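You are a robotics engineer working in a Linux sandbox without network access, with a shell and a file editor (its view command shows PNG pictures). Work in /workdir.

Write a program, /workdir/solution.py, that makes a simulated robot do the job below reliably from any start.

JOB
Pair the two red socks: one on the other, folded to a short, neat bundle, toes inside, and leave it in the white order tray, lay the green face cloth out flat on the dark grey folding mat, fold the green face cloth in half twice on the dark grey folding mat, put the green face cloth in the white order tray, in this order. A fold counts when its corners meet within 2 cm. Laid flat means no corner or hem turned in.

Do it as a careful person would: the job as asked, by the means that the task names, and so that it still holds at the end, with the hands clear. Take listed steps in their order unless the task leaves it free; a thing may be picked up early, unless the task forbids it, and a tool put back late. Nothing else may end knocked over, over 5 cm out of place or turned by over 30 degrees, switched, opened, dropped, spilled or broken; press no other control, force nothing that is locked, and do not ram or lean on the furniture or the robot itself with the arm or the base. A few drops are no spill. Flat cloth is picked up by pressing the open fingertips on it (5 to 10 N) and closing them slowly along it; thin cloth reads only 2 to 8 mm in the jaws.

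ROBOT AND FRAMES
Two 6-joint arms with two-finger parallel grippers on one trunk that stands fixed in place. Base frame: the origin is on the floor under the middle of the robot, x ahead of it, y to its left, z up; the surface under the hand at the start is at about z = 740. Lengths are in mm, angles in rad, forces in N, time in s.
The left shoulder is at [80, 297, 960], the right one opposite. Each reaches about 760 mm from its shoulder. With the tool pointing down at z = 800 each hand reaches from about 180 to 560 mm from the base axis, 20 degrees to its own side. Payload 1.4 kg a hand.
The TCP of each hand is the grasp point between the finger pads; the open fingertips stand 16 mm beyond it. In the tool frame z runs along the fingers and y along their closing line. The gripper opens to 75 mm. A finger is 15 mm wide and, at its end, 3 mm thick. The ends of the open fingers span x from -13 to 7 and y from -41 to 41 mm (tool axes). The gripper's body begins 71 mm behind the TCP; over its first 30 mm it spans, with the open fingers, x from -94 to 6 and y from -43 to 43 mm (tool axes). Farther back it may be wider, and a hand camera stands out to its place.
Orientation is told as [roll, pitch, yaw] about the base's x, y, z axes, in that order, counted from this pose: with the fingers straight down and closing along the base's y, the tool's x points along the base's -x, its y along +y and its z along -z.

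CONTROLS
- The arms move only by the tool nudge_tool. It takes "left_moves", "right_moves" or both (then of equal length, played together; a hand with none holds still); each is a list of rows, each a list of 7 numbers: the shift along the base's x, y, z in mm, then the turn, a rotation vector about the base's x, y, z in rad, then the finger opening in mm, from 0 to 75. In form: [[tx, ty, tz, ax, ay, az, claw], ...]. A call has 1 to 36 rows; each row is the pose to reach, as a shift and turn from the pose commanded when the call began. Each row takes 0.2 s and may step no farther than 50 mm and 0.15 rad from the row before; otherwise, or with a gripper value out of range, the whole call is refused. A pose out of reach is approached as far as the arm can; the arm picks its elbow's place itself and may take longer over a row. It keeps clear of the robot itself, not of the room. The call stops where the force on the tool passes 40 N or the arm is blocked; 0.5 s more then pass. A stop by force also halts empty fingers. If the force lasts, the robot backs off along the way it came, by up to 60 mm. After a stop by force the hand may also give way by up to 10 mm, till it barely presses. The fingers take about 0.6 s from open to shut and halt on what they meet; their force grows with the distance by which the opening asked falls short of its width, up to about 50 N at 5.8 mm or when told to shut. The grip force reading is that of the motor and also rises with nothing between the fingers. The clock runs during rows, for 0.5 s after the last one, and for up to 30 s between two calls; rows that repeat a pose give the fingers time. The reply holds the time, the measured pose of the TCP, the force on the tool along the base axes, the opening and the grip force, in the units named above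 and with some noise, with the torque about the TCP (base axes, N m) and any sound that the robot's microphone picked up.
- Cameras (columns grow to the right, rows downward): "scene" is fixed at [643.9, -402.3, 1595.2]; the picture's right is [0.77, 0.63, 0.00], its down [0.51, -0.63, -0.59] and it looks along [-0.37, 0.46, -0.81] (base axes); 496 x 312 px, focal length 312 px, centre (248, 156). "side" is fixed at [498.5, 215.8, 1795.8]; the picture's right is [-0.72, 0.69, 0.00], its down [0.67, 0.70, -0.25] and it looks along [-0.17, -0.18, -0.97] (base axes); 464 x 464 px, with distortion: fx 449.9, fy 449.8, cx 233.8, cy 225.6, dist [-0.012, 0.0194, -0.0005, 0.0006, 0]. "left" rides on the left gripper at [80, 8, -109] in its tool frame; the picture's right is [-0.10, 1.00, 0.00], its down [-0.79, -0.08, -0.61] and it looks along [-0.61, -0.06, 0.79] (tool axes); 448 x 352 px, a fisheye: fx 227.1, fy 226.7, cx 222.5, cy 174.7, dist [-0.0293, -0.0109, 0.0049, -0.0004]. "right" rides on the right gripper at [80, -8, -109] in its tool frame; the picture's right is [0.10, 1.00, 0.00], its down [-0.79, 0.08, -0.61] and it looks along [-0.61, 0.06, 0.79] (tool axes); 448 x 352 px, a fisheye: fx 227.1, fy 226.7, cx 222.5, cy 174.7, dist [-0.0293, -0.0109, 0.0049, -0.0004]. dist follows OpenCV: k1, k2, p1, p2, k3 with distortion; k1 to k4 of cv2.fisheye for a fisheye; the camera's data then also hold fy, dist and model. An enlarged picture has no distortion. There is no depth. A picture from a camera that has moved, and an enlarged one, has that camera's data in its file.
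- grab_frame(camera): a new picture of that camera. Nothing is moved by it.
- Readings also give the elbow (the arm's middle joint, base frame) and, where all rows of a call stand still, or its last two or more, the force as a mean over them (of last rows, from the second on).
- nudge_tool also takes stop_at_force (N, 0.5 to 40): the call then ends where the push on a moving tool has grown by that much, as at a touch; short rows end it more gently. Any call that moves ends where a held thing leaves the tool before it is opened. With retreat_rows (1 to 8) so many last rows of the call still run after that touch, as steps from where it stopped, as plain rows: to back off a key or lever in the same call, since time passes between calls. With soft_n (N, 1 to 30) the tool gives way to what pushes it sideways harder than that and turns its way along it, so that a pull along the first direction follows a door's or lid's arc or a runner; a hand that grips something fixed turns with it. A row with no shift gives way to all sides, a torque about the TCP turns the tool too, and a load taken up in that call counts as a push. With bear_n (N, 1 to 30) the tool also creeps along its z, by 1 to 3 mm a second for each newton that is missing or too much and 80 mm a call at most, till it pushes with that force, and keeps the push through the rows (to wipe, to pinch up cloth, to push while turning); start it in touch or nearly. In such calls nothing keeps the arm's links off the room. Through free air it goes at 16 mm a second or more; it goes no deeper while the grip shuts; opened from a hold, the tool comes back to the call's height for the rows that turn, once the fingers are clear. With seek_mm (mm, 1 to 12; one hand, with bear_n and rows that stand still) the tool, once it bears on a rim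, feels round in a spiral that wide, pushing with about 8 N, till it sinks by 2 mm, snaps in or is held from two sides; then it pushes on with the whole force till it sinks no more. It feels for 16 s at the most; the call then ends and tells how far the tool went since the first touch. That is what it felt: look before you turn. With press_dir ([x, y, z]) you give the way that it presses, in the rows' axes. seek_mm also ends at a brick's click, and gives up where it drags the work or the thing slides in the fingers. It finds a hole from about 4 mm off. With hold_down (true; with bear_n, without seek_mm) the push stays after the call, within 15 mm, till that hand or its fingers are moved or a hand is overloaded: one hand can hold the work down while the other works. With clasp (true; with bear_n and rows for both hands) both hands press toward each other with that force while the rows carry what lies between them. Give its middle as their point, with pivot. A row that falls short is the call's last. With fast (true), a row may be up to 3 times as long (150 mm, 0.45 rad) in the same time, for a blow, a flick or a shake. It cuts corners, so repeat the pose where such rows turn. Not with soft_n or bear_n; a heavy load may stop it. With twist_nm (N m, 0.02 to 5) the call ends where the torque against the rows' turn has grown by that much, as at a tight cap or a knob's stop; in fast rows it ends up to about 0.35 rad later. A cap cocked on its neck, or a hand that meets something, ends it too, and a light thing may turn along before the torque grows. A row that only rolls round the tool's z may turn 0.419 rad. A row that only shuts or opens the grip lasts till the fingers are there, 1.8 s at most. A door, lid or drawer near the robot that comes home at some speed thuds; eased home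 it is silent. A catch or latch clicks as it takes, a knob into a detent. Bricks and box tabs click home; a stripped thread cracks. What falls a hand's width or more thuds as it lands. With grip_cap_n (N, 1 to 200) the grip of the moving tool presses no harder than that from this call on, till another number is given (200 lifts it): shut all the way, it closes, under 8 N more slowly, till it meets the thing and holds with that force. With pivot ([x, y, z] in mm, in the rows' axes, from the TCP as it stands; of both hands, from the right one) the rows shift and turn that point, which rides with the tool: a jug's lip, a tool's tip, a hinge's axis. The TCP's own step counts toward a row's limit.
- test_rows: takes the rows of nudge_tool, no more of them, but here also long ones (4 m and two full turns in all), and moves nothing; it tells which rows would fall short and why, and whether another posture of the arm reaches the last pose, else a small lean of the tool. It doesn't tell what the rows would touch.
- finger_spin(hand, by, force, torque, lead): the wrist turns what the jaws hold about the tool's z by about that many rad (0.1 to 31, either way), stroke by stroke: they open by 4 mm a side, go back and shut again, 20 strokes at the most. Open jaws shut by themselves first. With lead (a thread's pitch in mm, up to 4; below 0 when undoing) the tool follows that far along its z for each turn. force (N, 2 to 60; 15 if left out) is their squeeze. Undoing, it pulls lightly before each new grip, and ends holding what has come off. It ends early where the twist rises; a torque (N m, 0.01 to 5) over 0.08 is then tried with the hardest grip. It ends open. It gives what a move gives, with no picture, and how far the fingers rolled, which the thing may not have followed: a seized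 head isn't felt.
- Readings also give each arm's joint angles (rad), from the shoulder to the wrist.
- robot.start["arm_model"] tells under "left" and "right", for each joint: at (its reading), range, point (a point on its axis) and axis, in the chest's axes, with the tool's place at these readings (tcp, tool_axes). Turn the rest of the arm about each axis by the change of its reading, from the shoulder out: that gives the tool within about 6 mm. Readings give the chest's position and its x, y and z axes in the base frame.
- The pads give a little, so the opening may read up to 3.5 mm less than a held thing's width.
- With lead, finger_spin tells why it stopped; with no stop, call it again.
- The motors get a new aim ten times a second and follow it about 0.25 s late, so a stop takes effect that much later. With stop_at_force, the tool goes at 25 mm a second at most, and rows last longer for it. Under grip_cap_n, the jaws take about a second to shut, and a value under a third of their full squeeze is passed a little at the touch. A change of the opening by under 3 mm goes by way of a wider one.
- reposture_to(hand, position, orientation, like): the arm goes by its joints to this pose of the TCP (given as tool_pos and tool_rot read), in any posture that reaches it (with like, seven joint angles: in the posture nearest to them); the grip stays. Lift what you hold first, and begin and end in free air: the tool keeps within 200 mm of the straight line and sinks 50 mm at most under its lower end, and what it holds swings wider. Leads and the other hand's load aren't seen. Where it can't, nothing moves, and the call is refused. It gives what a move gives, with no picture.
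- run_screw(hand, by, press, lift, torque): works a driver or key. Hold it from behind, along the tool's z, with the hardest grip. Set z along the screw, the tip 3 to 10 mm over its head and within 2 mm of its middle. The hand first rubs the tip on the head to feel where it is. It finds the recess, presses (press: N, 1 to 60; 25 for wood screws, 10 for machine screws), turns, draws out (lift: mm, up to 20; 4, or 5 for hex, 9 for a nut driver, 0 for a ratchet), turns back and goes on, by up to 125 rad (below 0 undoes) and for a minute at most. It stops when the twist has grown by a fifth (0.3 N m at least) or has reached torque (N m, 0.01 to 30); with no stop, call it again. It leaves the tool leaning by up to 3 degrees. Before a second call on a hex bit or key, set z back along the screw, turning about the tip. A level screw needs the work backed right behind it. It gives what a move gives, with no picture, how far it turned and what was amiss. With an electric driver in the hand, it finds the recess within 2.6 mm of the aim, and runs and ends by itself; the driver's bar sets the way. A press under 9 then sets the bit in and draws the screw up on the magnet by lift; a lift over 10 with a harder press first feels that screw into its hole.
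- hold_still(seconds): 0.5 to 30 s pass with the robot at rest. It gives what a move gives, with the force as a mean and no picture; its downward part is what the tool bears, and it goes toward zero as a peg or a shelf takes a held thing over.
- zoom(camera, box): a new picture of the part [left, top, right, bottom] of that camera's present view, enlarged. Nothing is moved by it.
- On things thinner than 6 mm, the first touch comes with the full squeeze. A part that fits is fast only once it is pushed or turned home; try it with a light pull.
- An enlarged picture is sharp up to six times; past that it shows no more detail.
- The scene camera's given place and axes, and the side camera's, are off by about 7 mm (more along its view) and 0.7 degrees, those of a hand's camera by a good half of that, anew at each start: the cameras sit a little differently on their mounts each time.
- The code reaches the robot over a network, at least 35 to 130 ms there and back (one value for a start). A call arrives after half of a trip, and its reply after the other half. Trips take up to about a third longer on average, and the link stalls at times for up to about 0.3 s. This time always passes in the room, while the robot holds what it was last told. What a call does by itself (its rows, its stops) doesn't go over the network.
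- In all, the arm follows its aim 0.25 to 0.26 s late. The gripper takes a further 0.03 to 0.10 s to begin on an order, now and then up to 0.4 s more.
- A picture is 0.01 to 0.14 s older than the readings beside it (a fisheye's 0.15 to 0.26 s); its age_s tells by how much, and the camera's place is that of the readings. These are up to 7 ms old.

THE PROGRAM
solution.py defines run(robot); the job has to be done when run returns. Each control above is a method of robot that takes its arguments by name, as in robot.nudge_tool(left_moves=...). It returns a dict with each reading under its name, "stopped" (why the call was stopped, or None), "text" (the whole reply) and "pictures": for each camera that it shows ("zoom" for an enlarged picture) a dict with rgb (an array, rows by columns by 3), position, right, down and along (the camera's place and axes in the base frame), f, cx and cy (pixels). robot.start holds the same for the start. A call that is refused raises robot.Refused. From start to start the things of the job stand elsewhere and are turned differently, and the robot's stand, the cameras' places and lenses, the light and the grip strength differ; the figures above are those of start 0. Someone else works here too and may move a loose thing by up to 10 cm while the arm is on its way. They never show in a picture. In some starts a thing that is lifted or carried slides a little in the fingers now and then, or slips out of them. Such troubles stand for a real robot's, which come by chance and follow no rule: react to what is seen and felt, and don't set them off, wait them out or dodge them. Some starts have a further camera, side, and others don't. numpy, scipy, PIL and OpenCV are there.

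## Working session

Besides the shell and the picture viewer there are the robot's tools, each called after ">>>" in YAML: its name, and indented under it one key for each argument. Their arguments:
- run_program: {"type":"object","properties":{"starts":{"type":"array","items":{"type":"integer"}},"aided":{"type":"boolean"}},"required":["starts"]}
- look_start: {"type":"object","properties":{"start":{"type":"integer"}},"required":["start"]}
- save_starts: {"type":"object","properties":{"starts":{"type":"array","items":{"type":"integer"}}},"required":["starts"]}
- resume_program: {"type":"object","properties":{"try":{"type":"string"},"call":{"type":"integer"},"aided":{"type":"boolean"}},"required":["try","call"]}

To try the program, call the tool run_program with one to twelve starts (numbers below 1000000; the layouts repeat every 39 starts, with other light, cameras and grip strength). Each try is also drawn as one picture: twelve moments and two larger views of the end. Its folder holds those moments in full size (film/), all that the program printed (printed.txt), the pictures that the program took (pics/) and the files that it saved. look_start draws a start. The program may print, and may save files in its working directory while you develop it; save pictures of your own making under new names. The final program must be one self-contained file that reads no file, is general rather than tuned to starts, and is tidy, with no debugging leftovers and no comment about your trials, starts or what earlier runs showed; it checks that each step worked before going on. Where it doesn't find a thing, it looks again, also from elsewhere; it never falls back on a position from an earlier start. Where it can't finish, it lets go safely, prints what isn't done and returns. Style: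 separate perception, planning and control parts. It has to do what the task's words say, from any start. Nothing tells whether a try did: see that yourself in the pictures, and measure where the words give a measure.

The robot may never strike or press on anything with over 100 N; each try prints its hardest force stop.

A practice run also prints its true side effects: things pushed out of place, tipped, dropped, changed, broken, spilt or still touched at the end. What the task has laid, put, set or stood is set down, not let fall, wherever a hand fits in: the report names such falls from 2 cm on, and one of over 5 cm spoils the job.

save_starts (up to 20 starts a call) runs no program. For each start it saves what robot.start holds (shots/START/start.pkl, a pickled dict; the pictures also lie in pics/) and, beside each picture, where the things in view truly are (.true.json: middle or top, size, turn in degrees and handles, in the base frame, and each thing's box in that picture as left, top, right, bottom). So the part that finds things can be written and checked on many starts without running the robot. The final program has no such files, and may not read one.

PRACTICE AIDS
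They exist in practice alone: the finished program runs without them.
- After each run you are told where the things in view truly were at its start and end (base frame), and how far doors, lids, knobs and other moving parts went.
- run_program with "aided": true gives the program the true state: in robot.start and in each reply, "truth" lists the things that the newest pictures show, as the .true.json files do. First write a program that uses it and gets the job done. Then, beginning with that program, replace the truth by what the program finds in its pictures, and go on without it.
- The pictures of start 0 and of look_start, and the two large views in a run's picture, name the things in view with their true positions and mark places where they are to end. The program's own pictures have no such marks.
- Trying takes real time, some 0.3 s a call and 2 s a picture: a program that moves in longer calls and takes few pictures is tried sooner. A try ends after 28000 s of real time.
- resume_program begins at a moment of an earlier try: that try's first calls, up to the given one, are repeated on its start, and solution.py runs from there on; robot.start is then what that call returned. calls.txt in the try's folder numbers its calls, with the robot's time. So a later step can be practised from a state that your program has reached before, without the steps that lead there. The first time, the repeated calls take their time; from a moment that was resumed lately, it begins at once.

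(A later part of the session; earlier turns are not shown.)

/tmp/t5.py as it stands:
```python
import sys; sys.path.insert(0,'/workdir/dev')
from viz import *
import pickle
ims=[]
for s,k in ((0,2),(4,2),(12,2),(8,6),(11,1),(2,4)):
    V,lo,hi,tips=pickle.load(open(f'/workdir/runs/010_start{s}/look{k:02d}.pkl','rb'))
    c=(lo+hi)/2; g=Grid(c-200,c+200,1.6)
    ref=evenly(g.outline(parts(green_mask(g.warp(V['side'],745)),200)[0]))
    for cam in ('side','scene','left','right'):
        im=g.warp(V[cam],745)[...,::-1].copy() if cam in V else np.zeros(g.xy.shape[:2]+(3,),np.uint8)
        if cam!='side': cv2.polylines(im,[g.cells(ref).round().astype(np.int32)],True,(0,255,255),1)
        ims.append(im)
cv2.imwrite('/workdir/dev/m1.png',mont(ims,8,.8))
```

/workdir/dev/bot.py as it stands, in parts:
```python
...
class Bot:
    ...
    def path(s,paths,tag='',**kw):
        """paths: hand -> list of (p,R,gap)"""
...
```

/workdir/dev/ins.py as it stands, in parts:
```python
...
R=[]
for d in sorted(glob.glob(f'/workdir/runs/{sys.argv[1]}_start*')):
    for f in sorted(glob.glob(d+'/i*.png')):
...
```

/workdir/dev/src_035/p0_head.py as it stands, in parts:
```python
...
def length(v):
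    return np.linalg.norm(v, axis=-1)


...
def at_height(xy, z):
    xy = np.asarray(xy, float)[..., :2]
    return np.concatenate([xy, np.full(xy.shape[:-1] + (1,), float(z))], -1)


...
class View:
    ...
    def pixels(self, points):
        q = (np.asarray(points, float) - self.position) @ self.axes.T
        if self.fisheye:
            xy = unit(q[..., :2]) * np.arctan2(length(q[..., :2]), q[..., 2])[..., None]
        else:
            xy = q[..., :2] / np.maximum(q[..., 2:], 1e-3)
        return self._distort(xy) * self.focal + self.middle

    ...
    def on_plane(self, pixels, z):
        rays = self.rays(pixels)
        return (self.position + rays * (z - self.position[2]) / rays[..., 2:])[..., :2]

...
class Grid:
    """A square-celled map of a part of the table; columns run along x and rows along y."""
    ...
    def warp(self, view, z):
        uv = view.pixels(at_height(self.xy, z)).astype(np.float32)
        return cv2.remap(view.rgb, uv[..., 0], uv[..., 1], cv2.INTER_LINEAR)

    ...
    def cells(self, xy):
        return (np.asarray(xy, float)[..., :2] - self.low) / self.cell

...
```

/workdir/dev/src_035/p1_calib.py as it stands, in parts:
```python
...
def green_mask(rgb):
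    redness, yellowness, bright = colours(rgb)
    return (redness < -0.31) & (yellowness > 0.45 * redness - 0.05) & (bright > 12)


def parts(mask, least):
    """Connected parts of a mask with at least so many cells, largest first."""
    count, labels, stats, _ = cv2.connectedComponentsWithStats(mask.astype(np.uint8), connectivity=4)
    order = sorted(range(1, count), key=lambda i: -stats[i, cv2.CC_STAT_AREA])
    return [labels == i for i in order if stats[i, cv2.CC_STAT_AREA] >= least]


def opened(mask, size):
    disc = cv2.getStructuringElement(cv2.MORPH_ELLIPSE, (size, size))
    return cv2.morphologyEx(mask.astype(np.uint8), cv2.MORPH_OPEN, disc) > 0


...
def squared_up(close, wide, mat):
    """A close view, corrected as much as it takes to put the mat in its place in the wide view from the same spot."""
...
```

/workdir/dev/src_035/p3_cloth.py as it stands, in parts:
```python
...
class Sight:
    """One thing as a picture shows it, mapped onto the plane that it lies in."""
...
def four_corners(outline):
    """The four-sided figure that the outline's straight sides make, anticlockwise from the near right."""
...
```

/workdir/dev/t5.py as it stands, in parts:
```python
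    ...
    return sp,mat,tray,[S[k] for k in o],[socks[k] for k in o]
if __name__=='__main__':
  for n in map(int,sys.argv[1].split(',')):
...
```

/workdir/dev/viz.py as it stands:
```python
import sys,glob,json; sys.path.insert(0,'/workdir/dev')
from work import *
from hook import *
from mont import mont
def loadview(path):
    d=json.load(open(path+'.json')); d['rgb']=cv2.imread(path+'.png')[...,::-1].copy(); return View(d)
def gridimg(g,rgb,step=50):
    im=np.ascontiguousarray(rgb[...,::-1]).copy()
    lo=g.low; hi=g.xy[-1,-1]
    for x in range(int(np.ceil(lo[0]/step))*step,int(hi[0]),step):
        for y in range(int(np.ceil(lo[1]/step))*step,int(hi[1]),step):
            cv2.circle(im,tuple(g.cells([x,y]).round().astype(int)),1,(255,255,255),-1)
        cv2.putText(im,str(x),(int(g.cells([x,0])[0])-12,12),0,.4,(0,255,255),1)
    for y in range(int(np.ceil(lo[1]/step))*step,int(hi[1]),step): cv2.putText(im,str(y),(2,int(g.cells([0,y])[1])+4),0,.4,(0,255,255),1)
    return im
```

View /workdir/dev/m1.png

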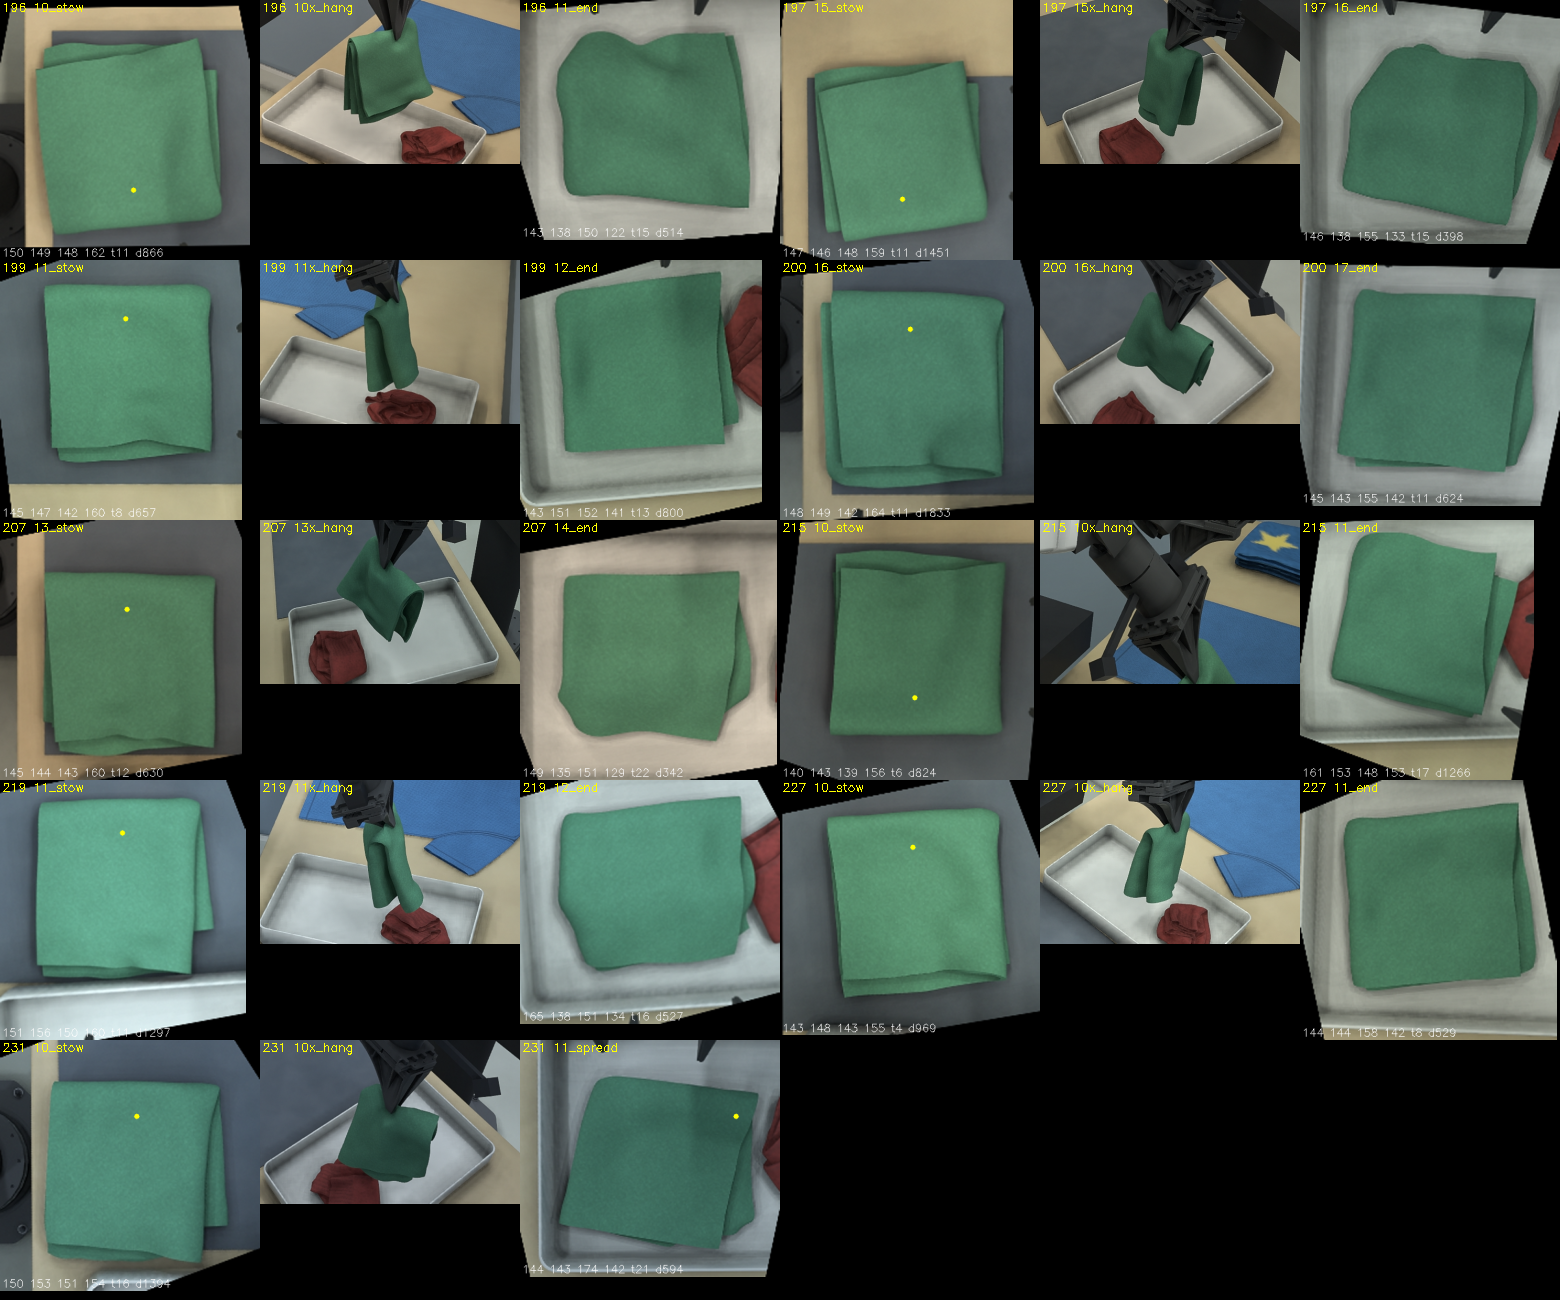

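View /workdir/dev/m2.png

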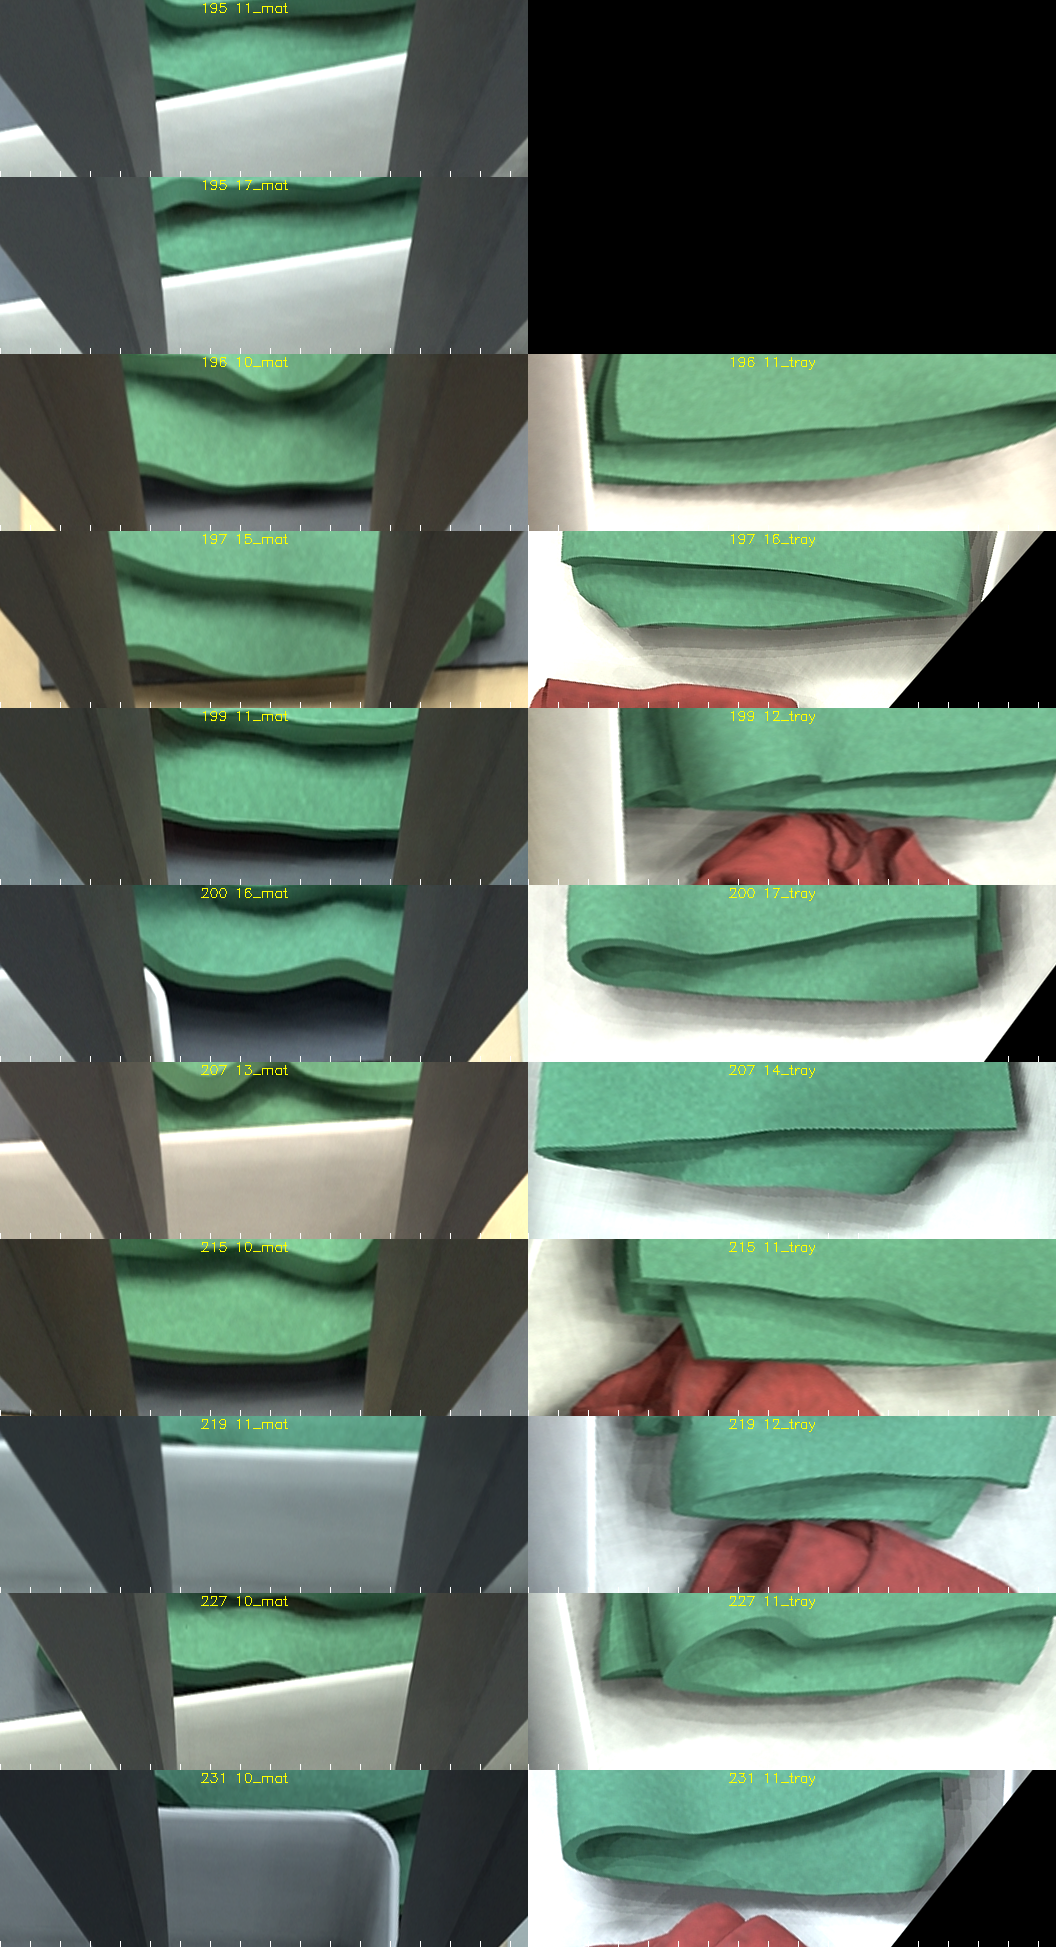

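```bash
cd /workdir; for s in 195 196 197 199 200 207 215 219 227 231; do echo "--$s"; awk '/DO f2/{f=1} /== (LOOK|ABOVE)/{if(f&&/ABOVE/){print;f=0}} /ABOVE/{a=$0} /DO f2/{print a; print} f&&/drift|close_in/{print}' runs/035_start$s/log.txt | cut -c1-125; done; echo; grep "ABOVE\|SETBACK" runs/035_start217/log.txt | tail -12 | cut -c1-120; grep "ABOVE\|SETBACK\|DO f1" runs/035_start224/log.txt | tail -14 | cut -c1-220
```

```text
--195
== ABOVE 137 291 140 278 t4 d450 at [339.6 103.6] off [ 5.2 -5.6]
== DO f2 0.2 l[341.2 -17.4]y0l4>[336.8 223.2]y0 edges l[341.6 -39.4]>[336.4 245.2]
drift [-1.  0.] 0.015
close_in l [-0.5 -2.2 29.1] > [ 0.1 -2.1  2.4]
close_in l [ 3.3  0.3 11.9] > [-1.3  0.3  0.9]
== ABOVE 145 148 139 166 t12 d954 at [333.9 179.4] off [ 2.5 -4.9]
== ABOVE 141 287 138 284 t6 d920 at [330.2 104.4] off [ 4.1 -4.4]
== DO f2 0.2 l[336.4 -16. ]y0l4>[323.5 225.3]y5 edges l[337.6 -38. ]>[322.3 247.3]
drift [-2. -1.] 0.008
close_in l [ 0.9 -2.9 29.4] > [ 0.1 -0.8  2.9]
close_in l [ 3.5  0.6 10.8] > [-0.3  0.6  1.2]
== ABOVE 147 145 140 164 t11 d690 at [321.8 177.8] off [ 4.2 -5.3]
--196
== ABOVE 140 293 140 282 t3 d63 at [378.1 -63.8] off [5.  4.1]
== DO f2 0.6 r[379.5  57.7]y10l32>[ 376.  -185.8]y-10 edges r[379.8  79.7]>[ 375.7 -207.8]
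drift [ 3. -3.] 0.025
close_in r [-2.6  4.9 27.8] > [ 0.5 -0.3  2.9]
close_in r [ 2.3 -2.7 10.4] > [ 1.7 -0.7  2.2]
== ABOVE 150 149 148 162 t11 d866 at [ 370.  -144.2] off [2.8 2.8]
--197
== ABOVE 144 286 142 281 t6 d105 at [345.6 -34.9] off [4.  8.5]
== DO f2 0.2 r[354.4  84.4]y-5l20>[ 336.2 -154.5]y-5 edges r[356.  106.3]>[ 334.6 -176.5]
drift [ 2. -2.] 0.027
close_in r [-4.2  2.4 34.9] > [ 1.8  3.9 11.6]
close_in r [ 0.3 -1.7 21.2] > [1.1 0.3 2.7]
== ABOVE 147 146 148 159 t11 d1451 at [ 336.4 -113.3] off [ 3.  11.8]
--199
== ABOVE 137 291 138 282 t2 d243 at [350.9  60.6] off [ 5.6 -9.2]
== DO f2 0.0 l[346.8 -60.5]y0l12>[354.1 181.9]y-5 edges l[346.1 -82.5]>[354.8 203.9]
drift [1. 1.] 0.027
close_in l [-0.7 -5.6 30.7] > [-0.9 -0.9  3.4]
close_in l [ 2.9  4.6 11.2] > [-0.1  2.5  0.1]
== ABOVE 145 147 142 160 t8 d657 at [350.9 142.1] off [ 4.5 -9.6]
--200
== ABOVE 141 290 142 285 t7 d42 at [373.8  29.4] off [ 6.6 -0.8]
== DO f2 0.4 l[368.4 -92.5]y-5l20>[378.5 150.9]y0 edges l[ 367.5 -114.5]>[379.5 172.9]
drift [1. 1.] 0.029
close_in l [-1.3 -2.7 32.4] > [-0.6 -2.3  0.6]
close_in l [ 4.5  1.3 11.5] > [0.6 1.2 1.7]
== ABOVE 148 149 142 164 t11 d1833 at [370.8 105.8] off [ 4.5 -0.7]
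--207
== ABOVE 138 290 140 283 t7 d801 at [380.  138.3] off [2.4 6.1]
== DO f2 0.2 l[381.9  16.9]y0l8>[377.2 259.3]y0 edges l[382.3  -5.1]>[376.8 281.3]
drift [-2. -2.] 0.012
close_in l [ 0.7 -2.2 28.8] > [-0.7 -0.4  2.1]
close_in l [ 2.6  3.1 11.3] > [0.1 1.4 0.3]
== ABOVE 145 144 143 160 t12 d630 at [379.1 215.6] off [ 5.  12.6]
--215
== ABOVE 137 293 139 281 t2 d151 at [333.6 -74.4] off [ 5.2 -4.7]
== DO f2 0.1 r[332.6  46.8]y0l8>[ 333.6 -196.3]y0 edges r[332.5  68.8]>[ 333.7 -218.3]
drift [ 1. -2.] 0.013
close_in r [ 0.3  3.7 28.4] > [-1.6  0.9  3.1]
close_in r [ 3.1 -1.9 11.8] > [-0.9 -0.5  0.7]
== ABOVE 140 143 139 156 t6 d824 at [ 333.  -150.8] off [ 5.7 -7.6]
--219
== ABOVE 147 297 141 285 t5 d56 at [340.5 -30. ] off [ 3.1 -3.9]
== DO f2 1.1 l[ 328.7 -152.1]y-15l28>[351.8  94. ]y0 edges l[ 326.7 -174. ]>[353.9 115.9]
drift [  9. -11.] 0.009
close_in l [-2.   4.  23.6] > [ 1.6 -2.7  7. ]
close_in l [ 3.4  2.8 12.9] > [1.2 1.3 0.1]
== ABOVE 151 156 150 160 t11 d1297 at [341.7  50.4] off [ -0.2 -16.1]
--227
== ABOVE 144 298 140 283 t3 d7 at [327.1  51.6] off [ 6.5 -6. ]
== DO f2 0.2 l[314.3 -70.1]y-5l4>[339.4 175. ]y-5 edges l[312.1 -92. ]>[341.7 196.8]
drift [3. 7.] 0.012
close_in l [-1.5 -4.4 25.4] > [ 0.4 -3.2  8.9]
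close_in l [ 3.7  2.  10.8] > [-0.7  0.7  0.6]
== ABOVE 143 148 143 155 t4 d969 at [332.  133.5] off [ 4.1 -5.5]
--231
== ABOVE 136 290 139 280 t4 d545 at [375.8 -55.1] off [6.2 5.9]
== DO f2 1.4 l[ 370.6 -176. ]y-20l40>[379.8  65. ]y5 edges l[ 369.8 -198. ]>[380.7  86.9]
drift [ 3. -9.] 0.034
close_in l [-2.   3.4 21.6] > [-0.2 -0.1  6.1]
close_in l [ 4.9 -0.1 12.7] > [-1.4  1.7 -0.5]
== ABOVE 150 153 151 154 t16 d1394 at [369.8  22.9] off [6.4 5.8]

== ABOVE a8.0 109x87 at [625.3 414.4] off [ 2.8 -0.4]
== ABOVE 272 276 271 274 t5 d0 at [455.2  86.7] off [2.2 1.3]
== ABOVE 274 277 279 278 t4 d0 at [440.2 113.9] off [1.5 1.3]
== ABOVE 274 278 279 278 t5 d0 at [439.7 114.6] off [1.5 1.6]
== ABOVE 278 279 277 279 t3 d0 at [438.4 116.2] off [1.6 1.7]
== ABOVE 278 278 277 280 t3 d0 at [438.7 116.8] off [1.6 1.7]
== ABOVE 278 279 277 279 t3 d0 at [439.1 115.1] off [1.8 1.7]
== ABOVE 278 278 278 278 t3 d0 at [438.5 115.3] off [1.7 1.7]
== ABOVE 278 278 278 280 t3 d0 at [438.  116.3] off [1.5 1.6]
== ABOVE 279 279 278 276 t4 d0 at [434.  120.4] off [2.6 1.5]
== ABOVE 277 278 280 280 t4 d0 at [440.3 113.8] off [2.2 1.6]
== ABOVE 278 278 279 279 t4 d0 at [438.8 114.3] off [2.5 1.7]
== ABOVE 277 282 275 279 t5 d0 at [436.9 -51.8] off [1.4 0.6]
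== ABOVE 276 282 281 281 t3 d0 at [442.8 -77.6] off [1.4 1.4]
== DO f1 1.3 l[566.1  44.7]y-30l32>[322.1  46.1]y-145 r[ 556.7 -202.9]y70l24>[ 326.  -200.6]y110 edges l[584.6  60. ]>[303.8  61.7] r[ 579.1 -211.3]>[ 303.4 -208.7]
SETBACK stopped in row 3 (left hand): the held thing left the tool; the commanded pose is now the measured one
== ABOVE 276 280 281 283 t5 d0 at [451.3 -77. ] off [1.9 1.3]
== ABOVE 278 280 282 281 t4 d0 at [444.9 -76.5] off [2.4 1.5]
== ABOVE 280 282 280 280 t4 d0 at [442.6 -73.9] off [1.3 1.3]
== DO f1 1.4 l[566.2  46.9]y-30l32>[323.2  51.1]y-145 r[ 557.5 -200.1]y65l24>[ 323.2 -194.2]y110 edges l[584.9  62. ]>[305.1  67. ] r[ 579.9 -208.8]>[ 300.5 -202. ]
SETBACK stopped in row 3 (left hand): the held thing left the tool; the commanded pose is now the measured one
== ABOVE 277 282 282 282 t6 d0 at [449.1 -77. ] off [2.6 1.3]
== ABOVE 278 281 283 280 t5 d0 at [445.3 -75.7] off [2.3 1.4]
== ABOVE 281 282 278 279 t5 d0 at [436.8 -67.3] off [0.2 1. ]
== ABOVE 280 282 278 280 t6 d0 at [442.4 -63.7] off [1.9 1.4]
== ABOVE 280 282 279 281 t5 d0 at [437.  -70.1] off [1.  1.3]
```

```bash
cd /workdir; for s in 195 196 197 199 200 207 215 219 224 227 231; do awk -v s=$s '/DO f1/{f=1;print s,$0} f&&/grip_cap_n.: 45/{getline; print "    ",$0} f&&/drift/{printf "    %s",$0} /== ABOVE/{if(f)print "    ",$0;f=0}' runs/035_start$s/log.txt | sed 's/edges.*//' | cut -c1-200; done; awk '/DO f1/{f=1} f{print} /SETBACK/{if(f)exit}' runs/035_start224/log.txt | cut -c1-200
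```

```text
195 == DO f1 0.6 l[516.2 232.2]y-90l8>[288.3 227.1]y-90 r[518.6 -14.2]y70l32>[291.  -13.2]y110 
    drift [ 2. -2.] 0.003    drift [-1.  2.] 0.004     #189 [280|1461] nudge  L3 [516.3 233.  767.2] Fz=-0.9 g=3.1/12 R3 [518.7  -4.2 768.1] Fz=-0.1 g=3.4/13
     == ABOVE 137 291 140 278 t4 d450 at [339.6 103.6] off [ 5.2 -5.6]
195 == DO f1 0.9 l[503.3 238.7]y-90l4>[272.1 225.8]y-85 r[514.2  -7.8]y70l32>[286.3 -19.1]y115 
    drift [ 1. -2.] 0.004    drift [-1.  3.] 0.005     #322 [496|1961] nudge  L4 [505.9 239.  771.5] Fz=0.0 g=2.3/50 R4 [512.4   2.3 763.6] Fz=-2.2 g=2.6/13
     == ABOVE 141 287 138 284 t6 d920 at [330.2 104.4] off [ 4.1 -4.4]
196 == DO f1 1.2 l[552.7  43.9]y-65l32>[325.5  40.9]y-110 r[ 561.9 -184.1]y65l24>[ 328. -184.]y115 
    drift [-2. -3.] 0.005    drift [-2.  2.] 0.006     #167 [263|1334] nudge  L4 [554.4  30.3 778.1] Fz=0.5 g=2.5/51 R4 [ 566.3 -179.1  776.9] Fz=0.8 g=2.4/52
     == ABOVE 140 293 140 282 t3 d63 at [378.1 -63.8] off [5.  4.1]
197 == DO f1 0.6 l[539.1  85.1]y-70l24>[308.1  91.7]y-110 r[ 529.9 -160.8]y80l24>[ 299.7 -154. ]y95 
    drift [ 0. -4.] 0.003    drift [-1.  0.] 0.009     == ABOVE 278 279 276 279 t4 d0 at [418.9 -34.1] off [2.7 2.5]
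197 == DO f1 0.6 l[538.7  84.6]y-70l24>[308.   91.9]y-115 r[ 529.9 -160.8]y80l24>[ 299.7 -154.1]y95 
    drift [ 0. -4.] 0.005    drift [-1.  1.] 0.008     #267 [406|1702] nudge  L4 [544.2  74.1 775.1] Fz=0.3 g=2.6/60 R4 [ 526.7 -160.   770.9] Fz=-0.7 g=2.3/59
     == ABOVE 144 286 142 281 t6 d105 at [345.6 -34.9] off [4.  8.5]
199 == DO f1 0.7 l[534.  176.7]y90l-4>[306.1 188.5]y80 r[525.7 -69.2]y85l28>[294.7 -57.8]y90 
    drift [ 1. -3.] 0.004    drift [-2.  1.] 0.004     #189 [276|1336] nudge  L3 [530.2 168.8 764.6] Fz=-2.0 g=2.3/51 R3 [527.6 -63.9 775.6] Fz=0.3 g=1.9/51
     == ABOVE 137 291 138 282 t2 d243 at [350.9  60.6] off [ 5.6 -9.2]
200 == DO f1 0.7 l[557.3 157.1]y-65l24>[323.1 154.2]y-110 r[557.1 -88.2]y70l32>[326.4 -92.1]y110 
    drift [ 2. -4.] 0.005    drift [-2.  0.] 0.002     #325 [506|1842] nudge  L4 [561.1 149.7 770.2] Fz=0.3 g=2.1/52 R4 [558.1 -82.7 774.5] Fz=-1.3 g=2.6/44
     == ABOVE 141 290 142 285 t7 d42 at [373.8  29.4] off [ 6.6 -0.8]
207 == DO f1 1.1 l[558.7 257. ]y-65l28>[331.3 260. ]y-115 r[561.4  13.4]y60l36>[328.5  16.3]y115 
    drift [-3. -1.] 0.005    drift [-3. -1.] 0.010     #235 [359|1572] nudge  L4 [554.1 252.  765.4] Fz=-0.9 g=2.0/56 R4 [565.3  23.8 780.8] Fz=0.2 g=2.0/55
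     == ABOVE 138 290 140 283 t7 d801 at [380.  138.3] off [2.4 6.1]
215 == DO f1 0.9 l[520.8  33.4]y-65l24>[282.6  45.6]y-120 r[ 506.5 -214.7]y90l8>[ 281.1 -200.2]y85 
    drift [-1. -4.] 0.005    drift [-2.  2.] 0.005     #170 [247|1593] nudge  L4 [527.   21.6 778.4] Fz=0.3 g=2.1/55 R4 [ 507.  -213.9  770.1] Fz=-1.1 g=2.4/54
     == ABOVE 137 293 139 281 t2 d151 at [333.6 -74.4] off [ 5.2 -4.7]
219 == DO f1 0.7 l[530.3  78.1]y-75l24>[301.   91.9]y-110 r[ 523.  -166.6]y85l16>[ 291.5 -154.8]y85 
    drift [ 3. -2.] 0.005    drift [1. 1.] 0.004     #189 [286|1372] nudge  L3 [539.2  70.9 774.9] Fz=0.5 g=2.0/56 R3 [ 524.7 -166.1  767.7] Fz=-0.2 g=2.5/56
     == ABOVE 147 297 141 285 t5 d56 at [340.5 -30. ] off [ 3.1 -3.9]
224 == DO f1 1.3 l[566.1  44.7]y-30l32>[322.1  46.1]y-145 r[ 556.7 -202.9]y70l24>[ 326.  -200.6]y110 
    drift [-13.   3.] 0.001    drift [-1.  1.] 0.005     #192 [287|1428] nudge  L3 [551.7  44.3 748.3] Fz=-0.6 g=0.0/46 R3 [ 553.8 -196.9  762.4] Fz=0.2 g=2.3/60 STOP stopped in row 3 (left hand): the
     == ABOVE 276 280 281 283 t5 d0 at [451.3 -77. ] off [1.9 1.3]
224 == DO f1 1.4 l[566.2  46.9]y-30l32>[323.2  51.1]y-145 r[ 557.5 -200.1]y65l24>[ 323.2 -194.2]y110 
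    drift [-9.  2.] 0.003    drift [-1.  0.] 0.005     #268 [404|1729] nudge  L3 [561.6  40.7 757.8] Fz=0.2 g=0.0/46 R3 [ 559.8 -196.4  768.1] Fz=0.1 g=2.3/60 STOP stopped in row 3 (left hand): the he
     == ABOVE 277 282 282 282 t6 d0 at [449.1 -77. ] off [2.6 1.3]
227 == DO f1 0.6 l[516.7 176.7]y-95l12>[287.1 188.6]y-90 r[511.9 -72.2]y80l28>[279.8 -58.3]y90 
    drift [-1. -2.] 0.005    drift [-2.  1.] 0.005     #170 [260|1345] nudge  L3 [513.5 179.6 766.6] Fz=-1.5 g=2.2/57 R3 [512.5 -63.7 770.4] Fz=-2.0 g=2.5/57
     == ABOVE 144 298 140 283 t3 d7 at [327.1  51.6] off [ 6.5 -6. ]
231 == DO f1 1.1 l[558.8  56.2]y-60l28>[330.5  64.5]y-120 r[ 554.7 -188. ]y65l20>[ 323.1 -175.9]y110 
    drift [0. 0.] 0.002    drift [-1.  2.] 0.004     #164 [257|1310] nudge  L3 [563.1  46.2 772.5] Fz=-0.4 g=1.8/57 R3 [ 556.7 -184.5  771. ] Fz=-0.9 g=2.1/57
     == ABOVE 136 290 139 280 t4 d545 at [375.8 -55.1] off [6.2 5.9]
== DO f1 1.3 l[566.1  44.7]y-30l32>[322.1  46.1]y-145 r[ 556.7 -202.9]y70l24>[ 326.  -200.6]y110 edges l[584.6  60. ]>[303.8  61.7] r[ 579.1 -211.3]>[ 303.4 -208.7]
#184 [280|1406] nudge  L16 [576.7  57.2 831.3] Fz=2.9 g=33.1/0 R16 [ 567.7 -212.9  815.3] Fz=-0.8 g=32.9/0
drift [-13.   3.] 0.001
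drift [-1.  1.] 0.005
#187 [281|1410] nudge  L3 [556.7  64.  773. ] Fz=0.0 g=33.1/0 R3 [ 572.9 -211.3  775.3] Fz=1.5 g=32.9/0
#188 [282|1412] nudge  L2 [557.6  63.9 743.3] Fz=1.5 g=33.1/0 R2 [ 572.5 -208.1  748.9] Fz=1.6 g=32.9/0
close_in l [-4.7  2.  26.5] > [-3.7  1.9 -3.2] r [ 1.7 -3.8 29.2] > [ 1.3 -0.6  2.8]
#189 [283|1415] nudge  L2 [560.1  62.8 741.4] Fz=8.7 g=33.1/0 R2 [ 568.7 -208.2  739.3] Fz=7.0 g=32.8/0
#190 [285|1421] nudge {'grip_cap_n': 200} L7 [560.8  44.5 742.6] Fz=6.4 g=2.8/6 R7 [ 562.2 -200.5  739.9] Fz=8.4 g=2.3/60
#191 [286|1424] nudge {'grip_cap_n': 45} L2 [560.9  42.  743.4] Fz=1.6 g=0.0/46 R2 [ 559.4 -197.9  742.3] Fz=2.2 g=2.3/60
#192 [287|1428] nudge  L3 [551.7  44.3 748.3] Fz=-0.6 g=0.0/46 R3 [ 553.8 -196.9  762.4] Fz=0.2 g=2.3/60 STOP stopped in row 3 (left hand): the held thing left the tool; the commanded pose is now the 
SETBACK stopped in row 3 (left hand): the held thing left the tool; the commanded pose is now the measured one
```

```bash
cd /workdir; cat > dev/f2.py <<'E'
"""f2.py RUN [per]: the packet after the second fold, mapped at the top half's height; yellow: the half before the fold, as it would show"""
import sys; sys.path.insert(0,'/workdir/dev')
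from t5 import *
import os,re
def load(f):
    a=pickle.load(open(f,'rb')); a['view']=squared_up(a['zoom'],a['plain'],a['mat']); return a
def sight(a,z):
    g=Grid(a['low'],a['low']+a['top'].shape[1::-1],1.); top=g.warp(a['view'],z); return Sight(g,top,parts(opened(green_mask(top),3),3000)[0],z,green_mask)
def enhanced(view,g,z):
    im=g.warp(view,z); m=green_mask(im); l=np.log(cv2.GaussianBlur(im.astype(np.float32).mean(2),(0,0),1.2)+3); l=(l-np.median(l[m]))*520+150
    return np.where(m[...,None],np.clip(l,0,255)[...,None],im*[.5,.5,.9]).astype(np.uint8)[...,::-1].copy()
if __name__=='__main__':
  R=[]
  for d in sorted(glob.glob(f'/workdir/runs/{sys.argv[1]}_start*')):
    for f in sorted(glob.glob(d+'/s*_f2.png')):
        k=int(os.path.basename(f)[1:3])
        if not os.path.exists(d+f'/above{k+1:02d}.pkl'): continue
        a,b=load(d+f'/above{k:02d}.pkl'),load(d+f'/above{k+1:02d}.pkl'); A,B=sight(a,746),sight(b,754)
        g=Grid(B.centre-95,B.centre+95,.5); im=enhanced(b['view'],g,754)
        o=b['view'].on_plane(b['view'].pixels(at_height(A.outline,746)),754)
        for p in g.cells(o)[::3]: cv2.circle(im,tuple(int(v) for v in p.round()),1,(0,255,255),-1)
        im[-8:,::20]=255; q=four_corners(B.outline)
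        cv2.putText(im,d.split('start')[-1]+' '+' '.join(f'{v:.0f}' for v in length(q-np.roll(q,-1,0))),(110,190),0,.5,(0,255,0),1); R.append(im[:380,:380])
  per=int(sys.argv[2]) if len(sys.argv)>2 else 4
  while len(R)%per: R.append(R[0]*0)
  cv2.imwrite('/workdir/dev/m1.png',np.vstack([np.hstack(R[i:i+per]) for i in range(0,len(R),per)]))
E
python dev/f2.py 035; for s in 195 196 197 199 200 207 215 219 227 231; do echo -n "$s "; awk '/DO f2/{f=1;n=0} f&&/close_in/&&n==0{n=1;next} f&&n>0&&n<5{printf "%s ", $0; n++} n==5{print "";f=0;n=0}' runs/035_start$s/log.txt | grep -o '\[ *[0-9]*\.[0-9]* [- 0-9.]*\]\|g=[0-9.]*' | tr '\n' ' '; echo; done
```

```text
195 [340.2 -36.5 744.3] g=34.2 [340.4 -26.9 746. ] g=7.2 [341.7 -24.4 747.9] g=5.1 [337.9 -17.  766.9] g=5.0 [334.7 -34.2 744. ] g=34.2 [339.6 -21.5 745.7] g=5.1 [339.5 -21.1 747.3] g=5.1 [335.3 -15.2 768. ] g=5.0 
196 [379.8  71.7 746.1] g=34.2 [390.6  60.1 747.1] g=4.1 [393.2  58.8 750. ] g=4.0 [390.7  50.2 764.5] g=4.1 
197 [356.9  99.7 744.6] g=33.4 [359.4  88.1 746.3] g=4.7 [360.9  83.7 747.8] g=3.9 [355.7  75.6 769.4] g=3.9 
199 [346.7 -78.1 744.3] g=33.9 [347.2 -63.2 745.1] g=4.2 [347.9 -62.4 747.3] g=4.1 [343.3 -54.4 766.9] g=3.7 
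200 [ 366.6 -110.6  742.6] g=34.0 [ 371.5 -100.1  743.9] g=6.5 [373.  -98.8 746.2] g=4.9 [373.1 -94.6 774.8] g=4.9 
207 [378.9  -2.1 744.1] g=33.7 [379.7   9.  745.5] g=5.4 [380.1  10.1 746.4] g=3.9 [374.7  16.6 763. ] g=3.9 
215 [331.2  62.2 745.2] g=33.7 [329.6  49.1 747.8] g=5.3 [330.2  49.2 748.9] g=3.8 [323.8  40.5 761.8] g=3.8 
219 [ 335.3 -182.1  750.2] g=34.4 [ 341.9 -177.   751.4] g=3.8 [ 344.3 -176.2  754. ] g=3.8 [ 348.4 -174.8  789.1] g=3.8 
227 [315.6 -82.1 745.6] g=33.7 [316.1 -67.  748.2] g=3.9 [316.7 -66.3 750.5] g=4.0 [315.8 -61.3 770.6] g=3.9 
231 [ 367.9 -202.2  745.9] g=33.8 [ 375.7 -194.5  747.1] g=3.1 [ 378.1 -191.8  749.8] g=3.1 [ 376.7 -185.   764.6] g=3.1 
```

```bash
cd /workdir; ls; ls dev | head -100; wc -l src/*.py
```

```text
dev
pics
runs
shots
solution.py
src
start0
__pycache__
bot.py
build.sh
cal_170.pkl
cal_172.pkl
cal_173.pkl
cal_175.pkl
cal_179.pkl
cal_182.pkl
cal_185.pkl
cal_186.pkl
cal_195.pkl
cal_196.pkl
cal_197.pkl
cal_199.pkl
cal_200.pkl
cal_207.pkl
cal_215.pkl
cal_217.pkl
cal_219.pkl
cal_224.pkl
cal_227.pkl
cal_231.pkl
calib.py
caltest.py
cloth.py
col.py
counter
dry.py
ed.py
exp.py
exp2.py
exp3.py
f2.py
grid.py
handerr.py
hook.py
hov.py
ins.py
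lib.py
looks.py
m1.png
m2.png
m_004_start10.png
m_004_start2.png
mont.py
newcal_170.pkl
newcal_172.pkl
newcal_173.pkl
newcal_175.pkl
newcal_179.pkl
newcal_182.pkl
newcal_185.pkl
newcal_186.pkl
old_p0.py
oldcal
pinches.py
pk.py
reach.py
reg.py
reg_024_170.pkl
reg_024_172.pkl
reg_024_173.pkl
reg_024_175.pkl
reg_024_179.pkl
reg_024_182.pkl
reg_024_185.pkl
reg_024_186.pkl
regfit.py
regshow.py
rows.py
show.py
sol_cyc.py
sol_job.py
sol_stow.py
src_021
src_022
src_024
src_035
src_old
stiff.py
summ.py
t1.py
t2.py
t3.py
t4.py
t5.py
t6.py
t7.py
tips.py
tipstat.py
trace_job.py
variants
viz.py
work.py
work024.py
xs.py
  286 src/p0_head.py
  244 src/p1_calib.py
   72 src/p2_socks.py
  121 src/p3_cloth.py
  120 src/p3_eyes.py
  398 src/p4_plan.py
  258 src/p5_control.py
  281 src/p6_job.py
 1780 total
```

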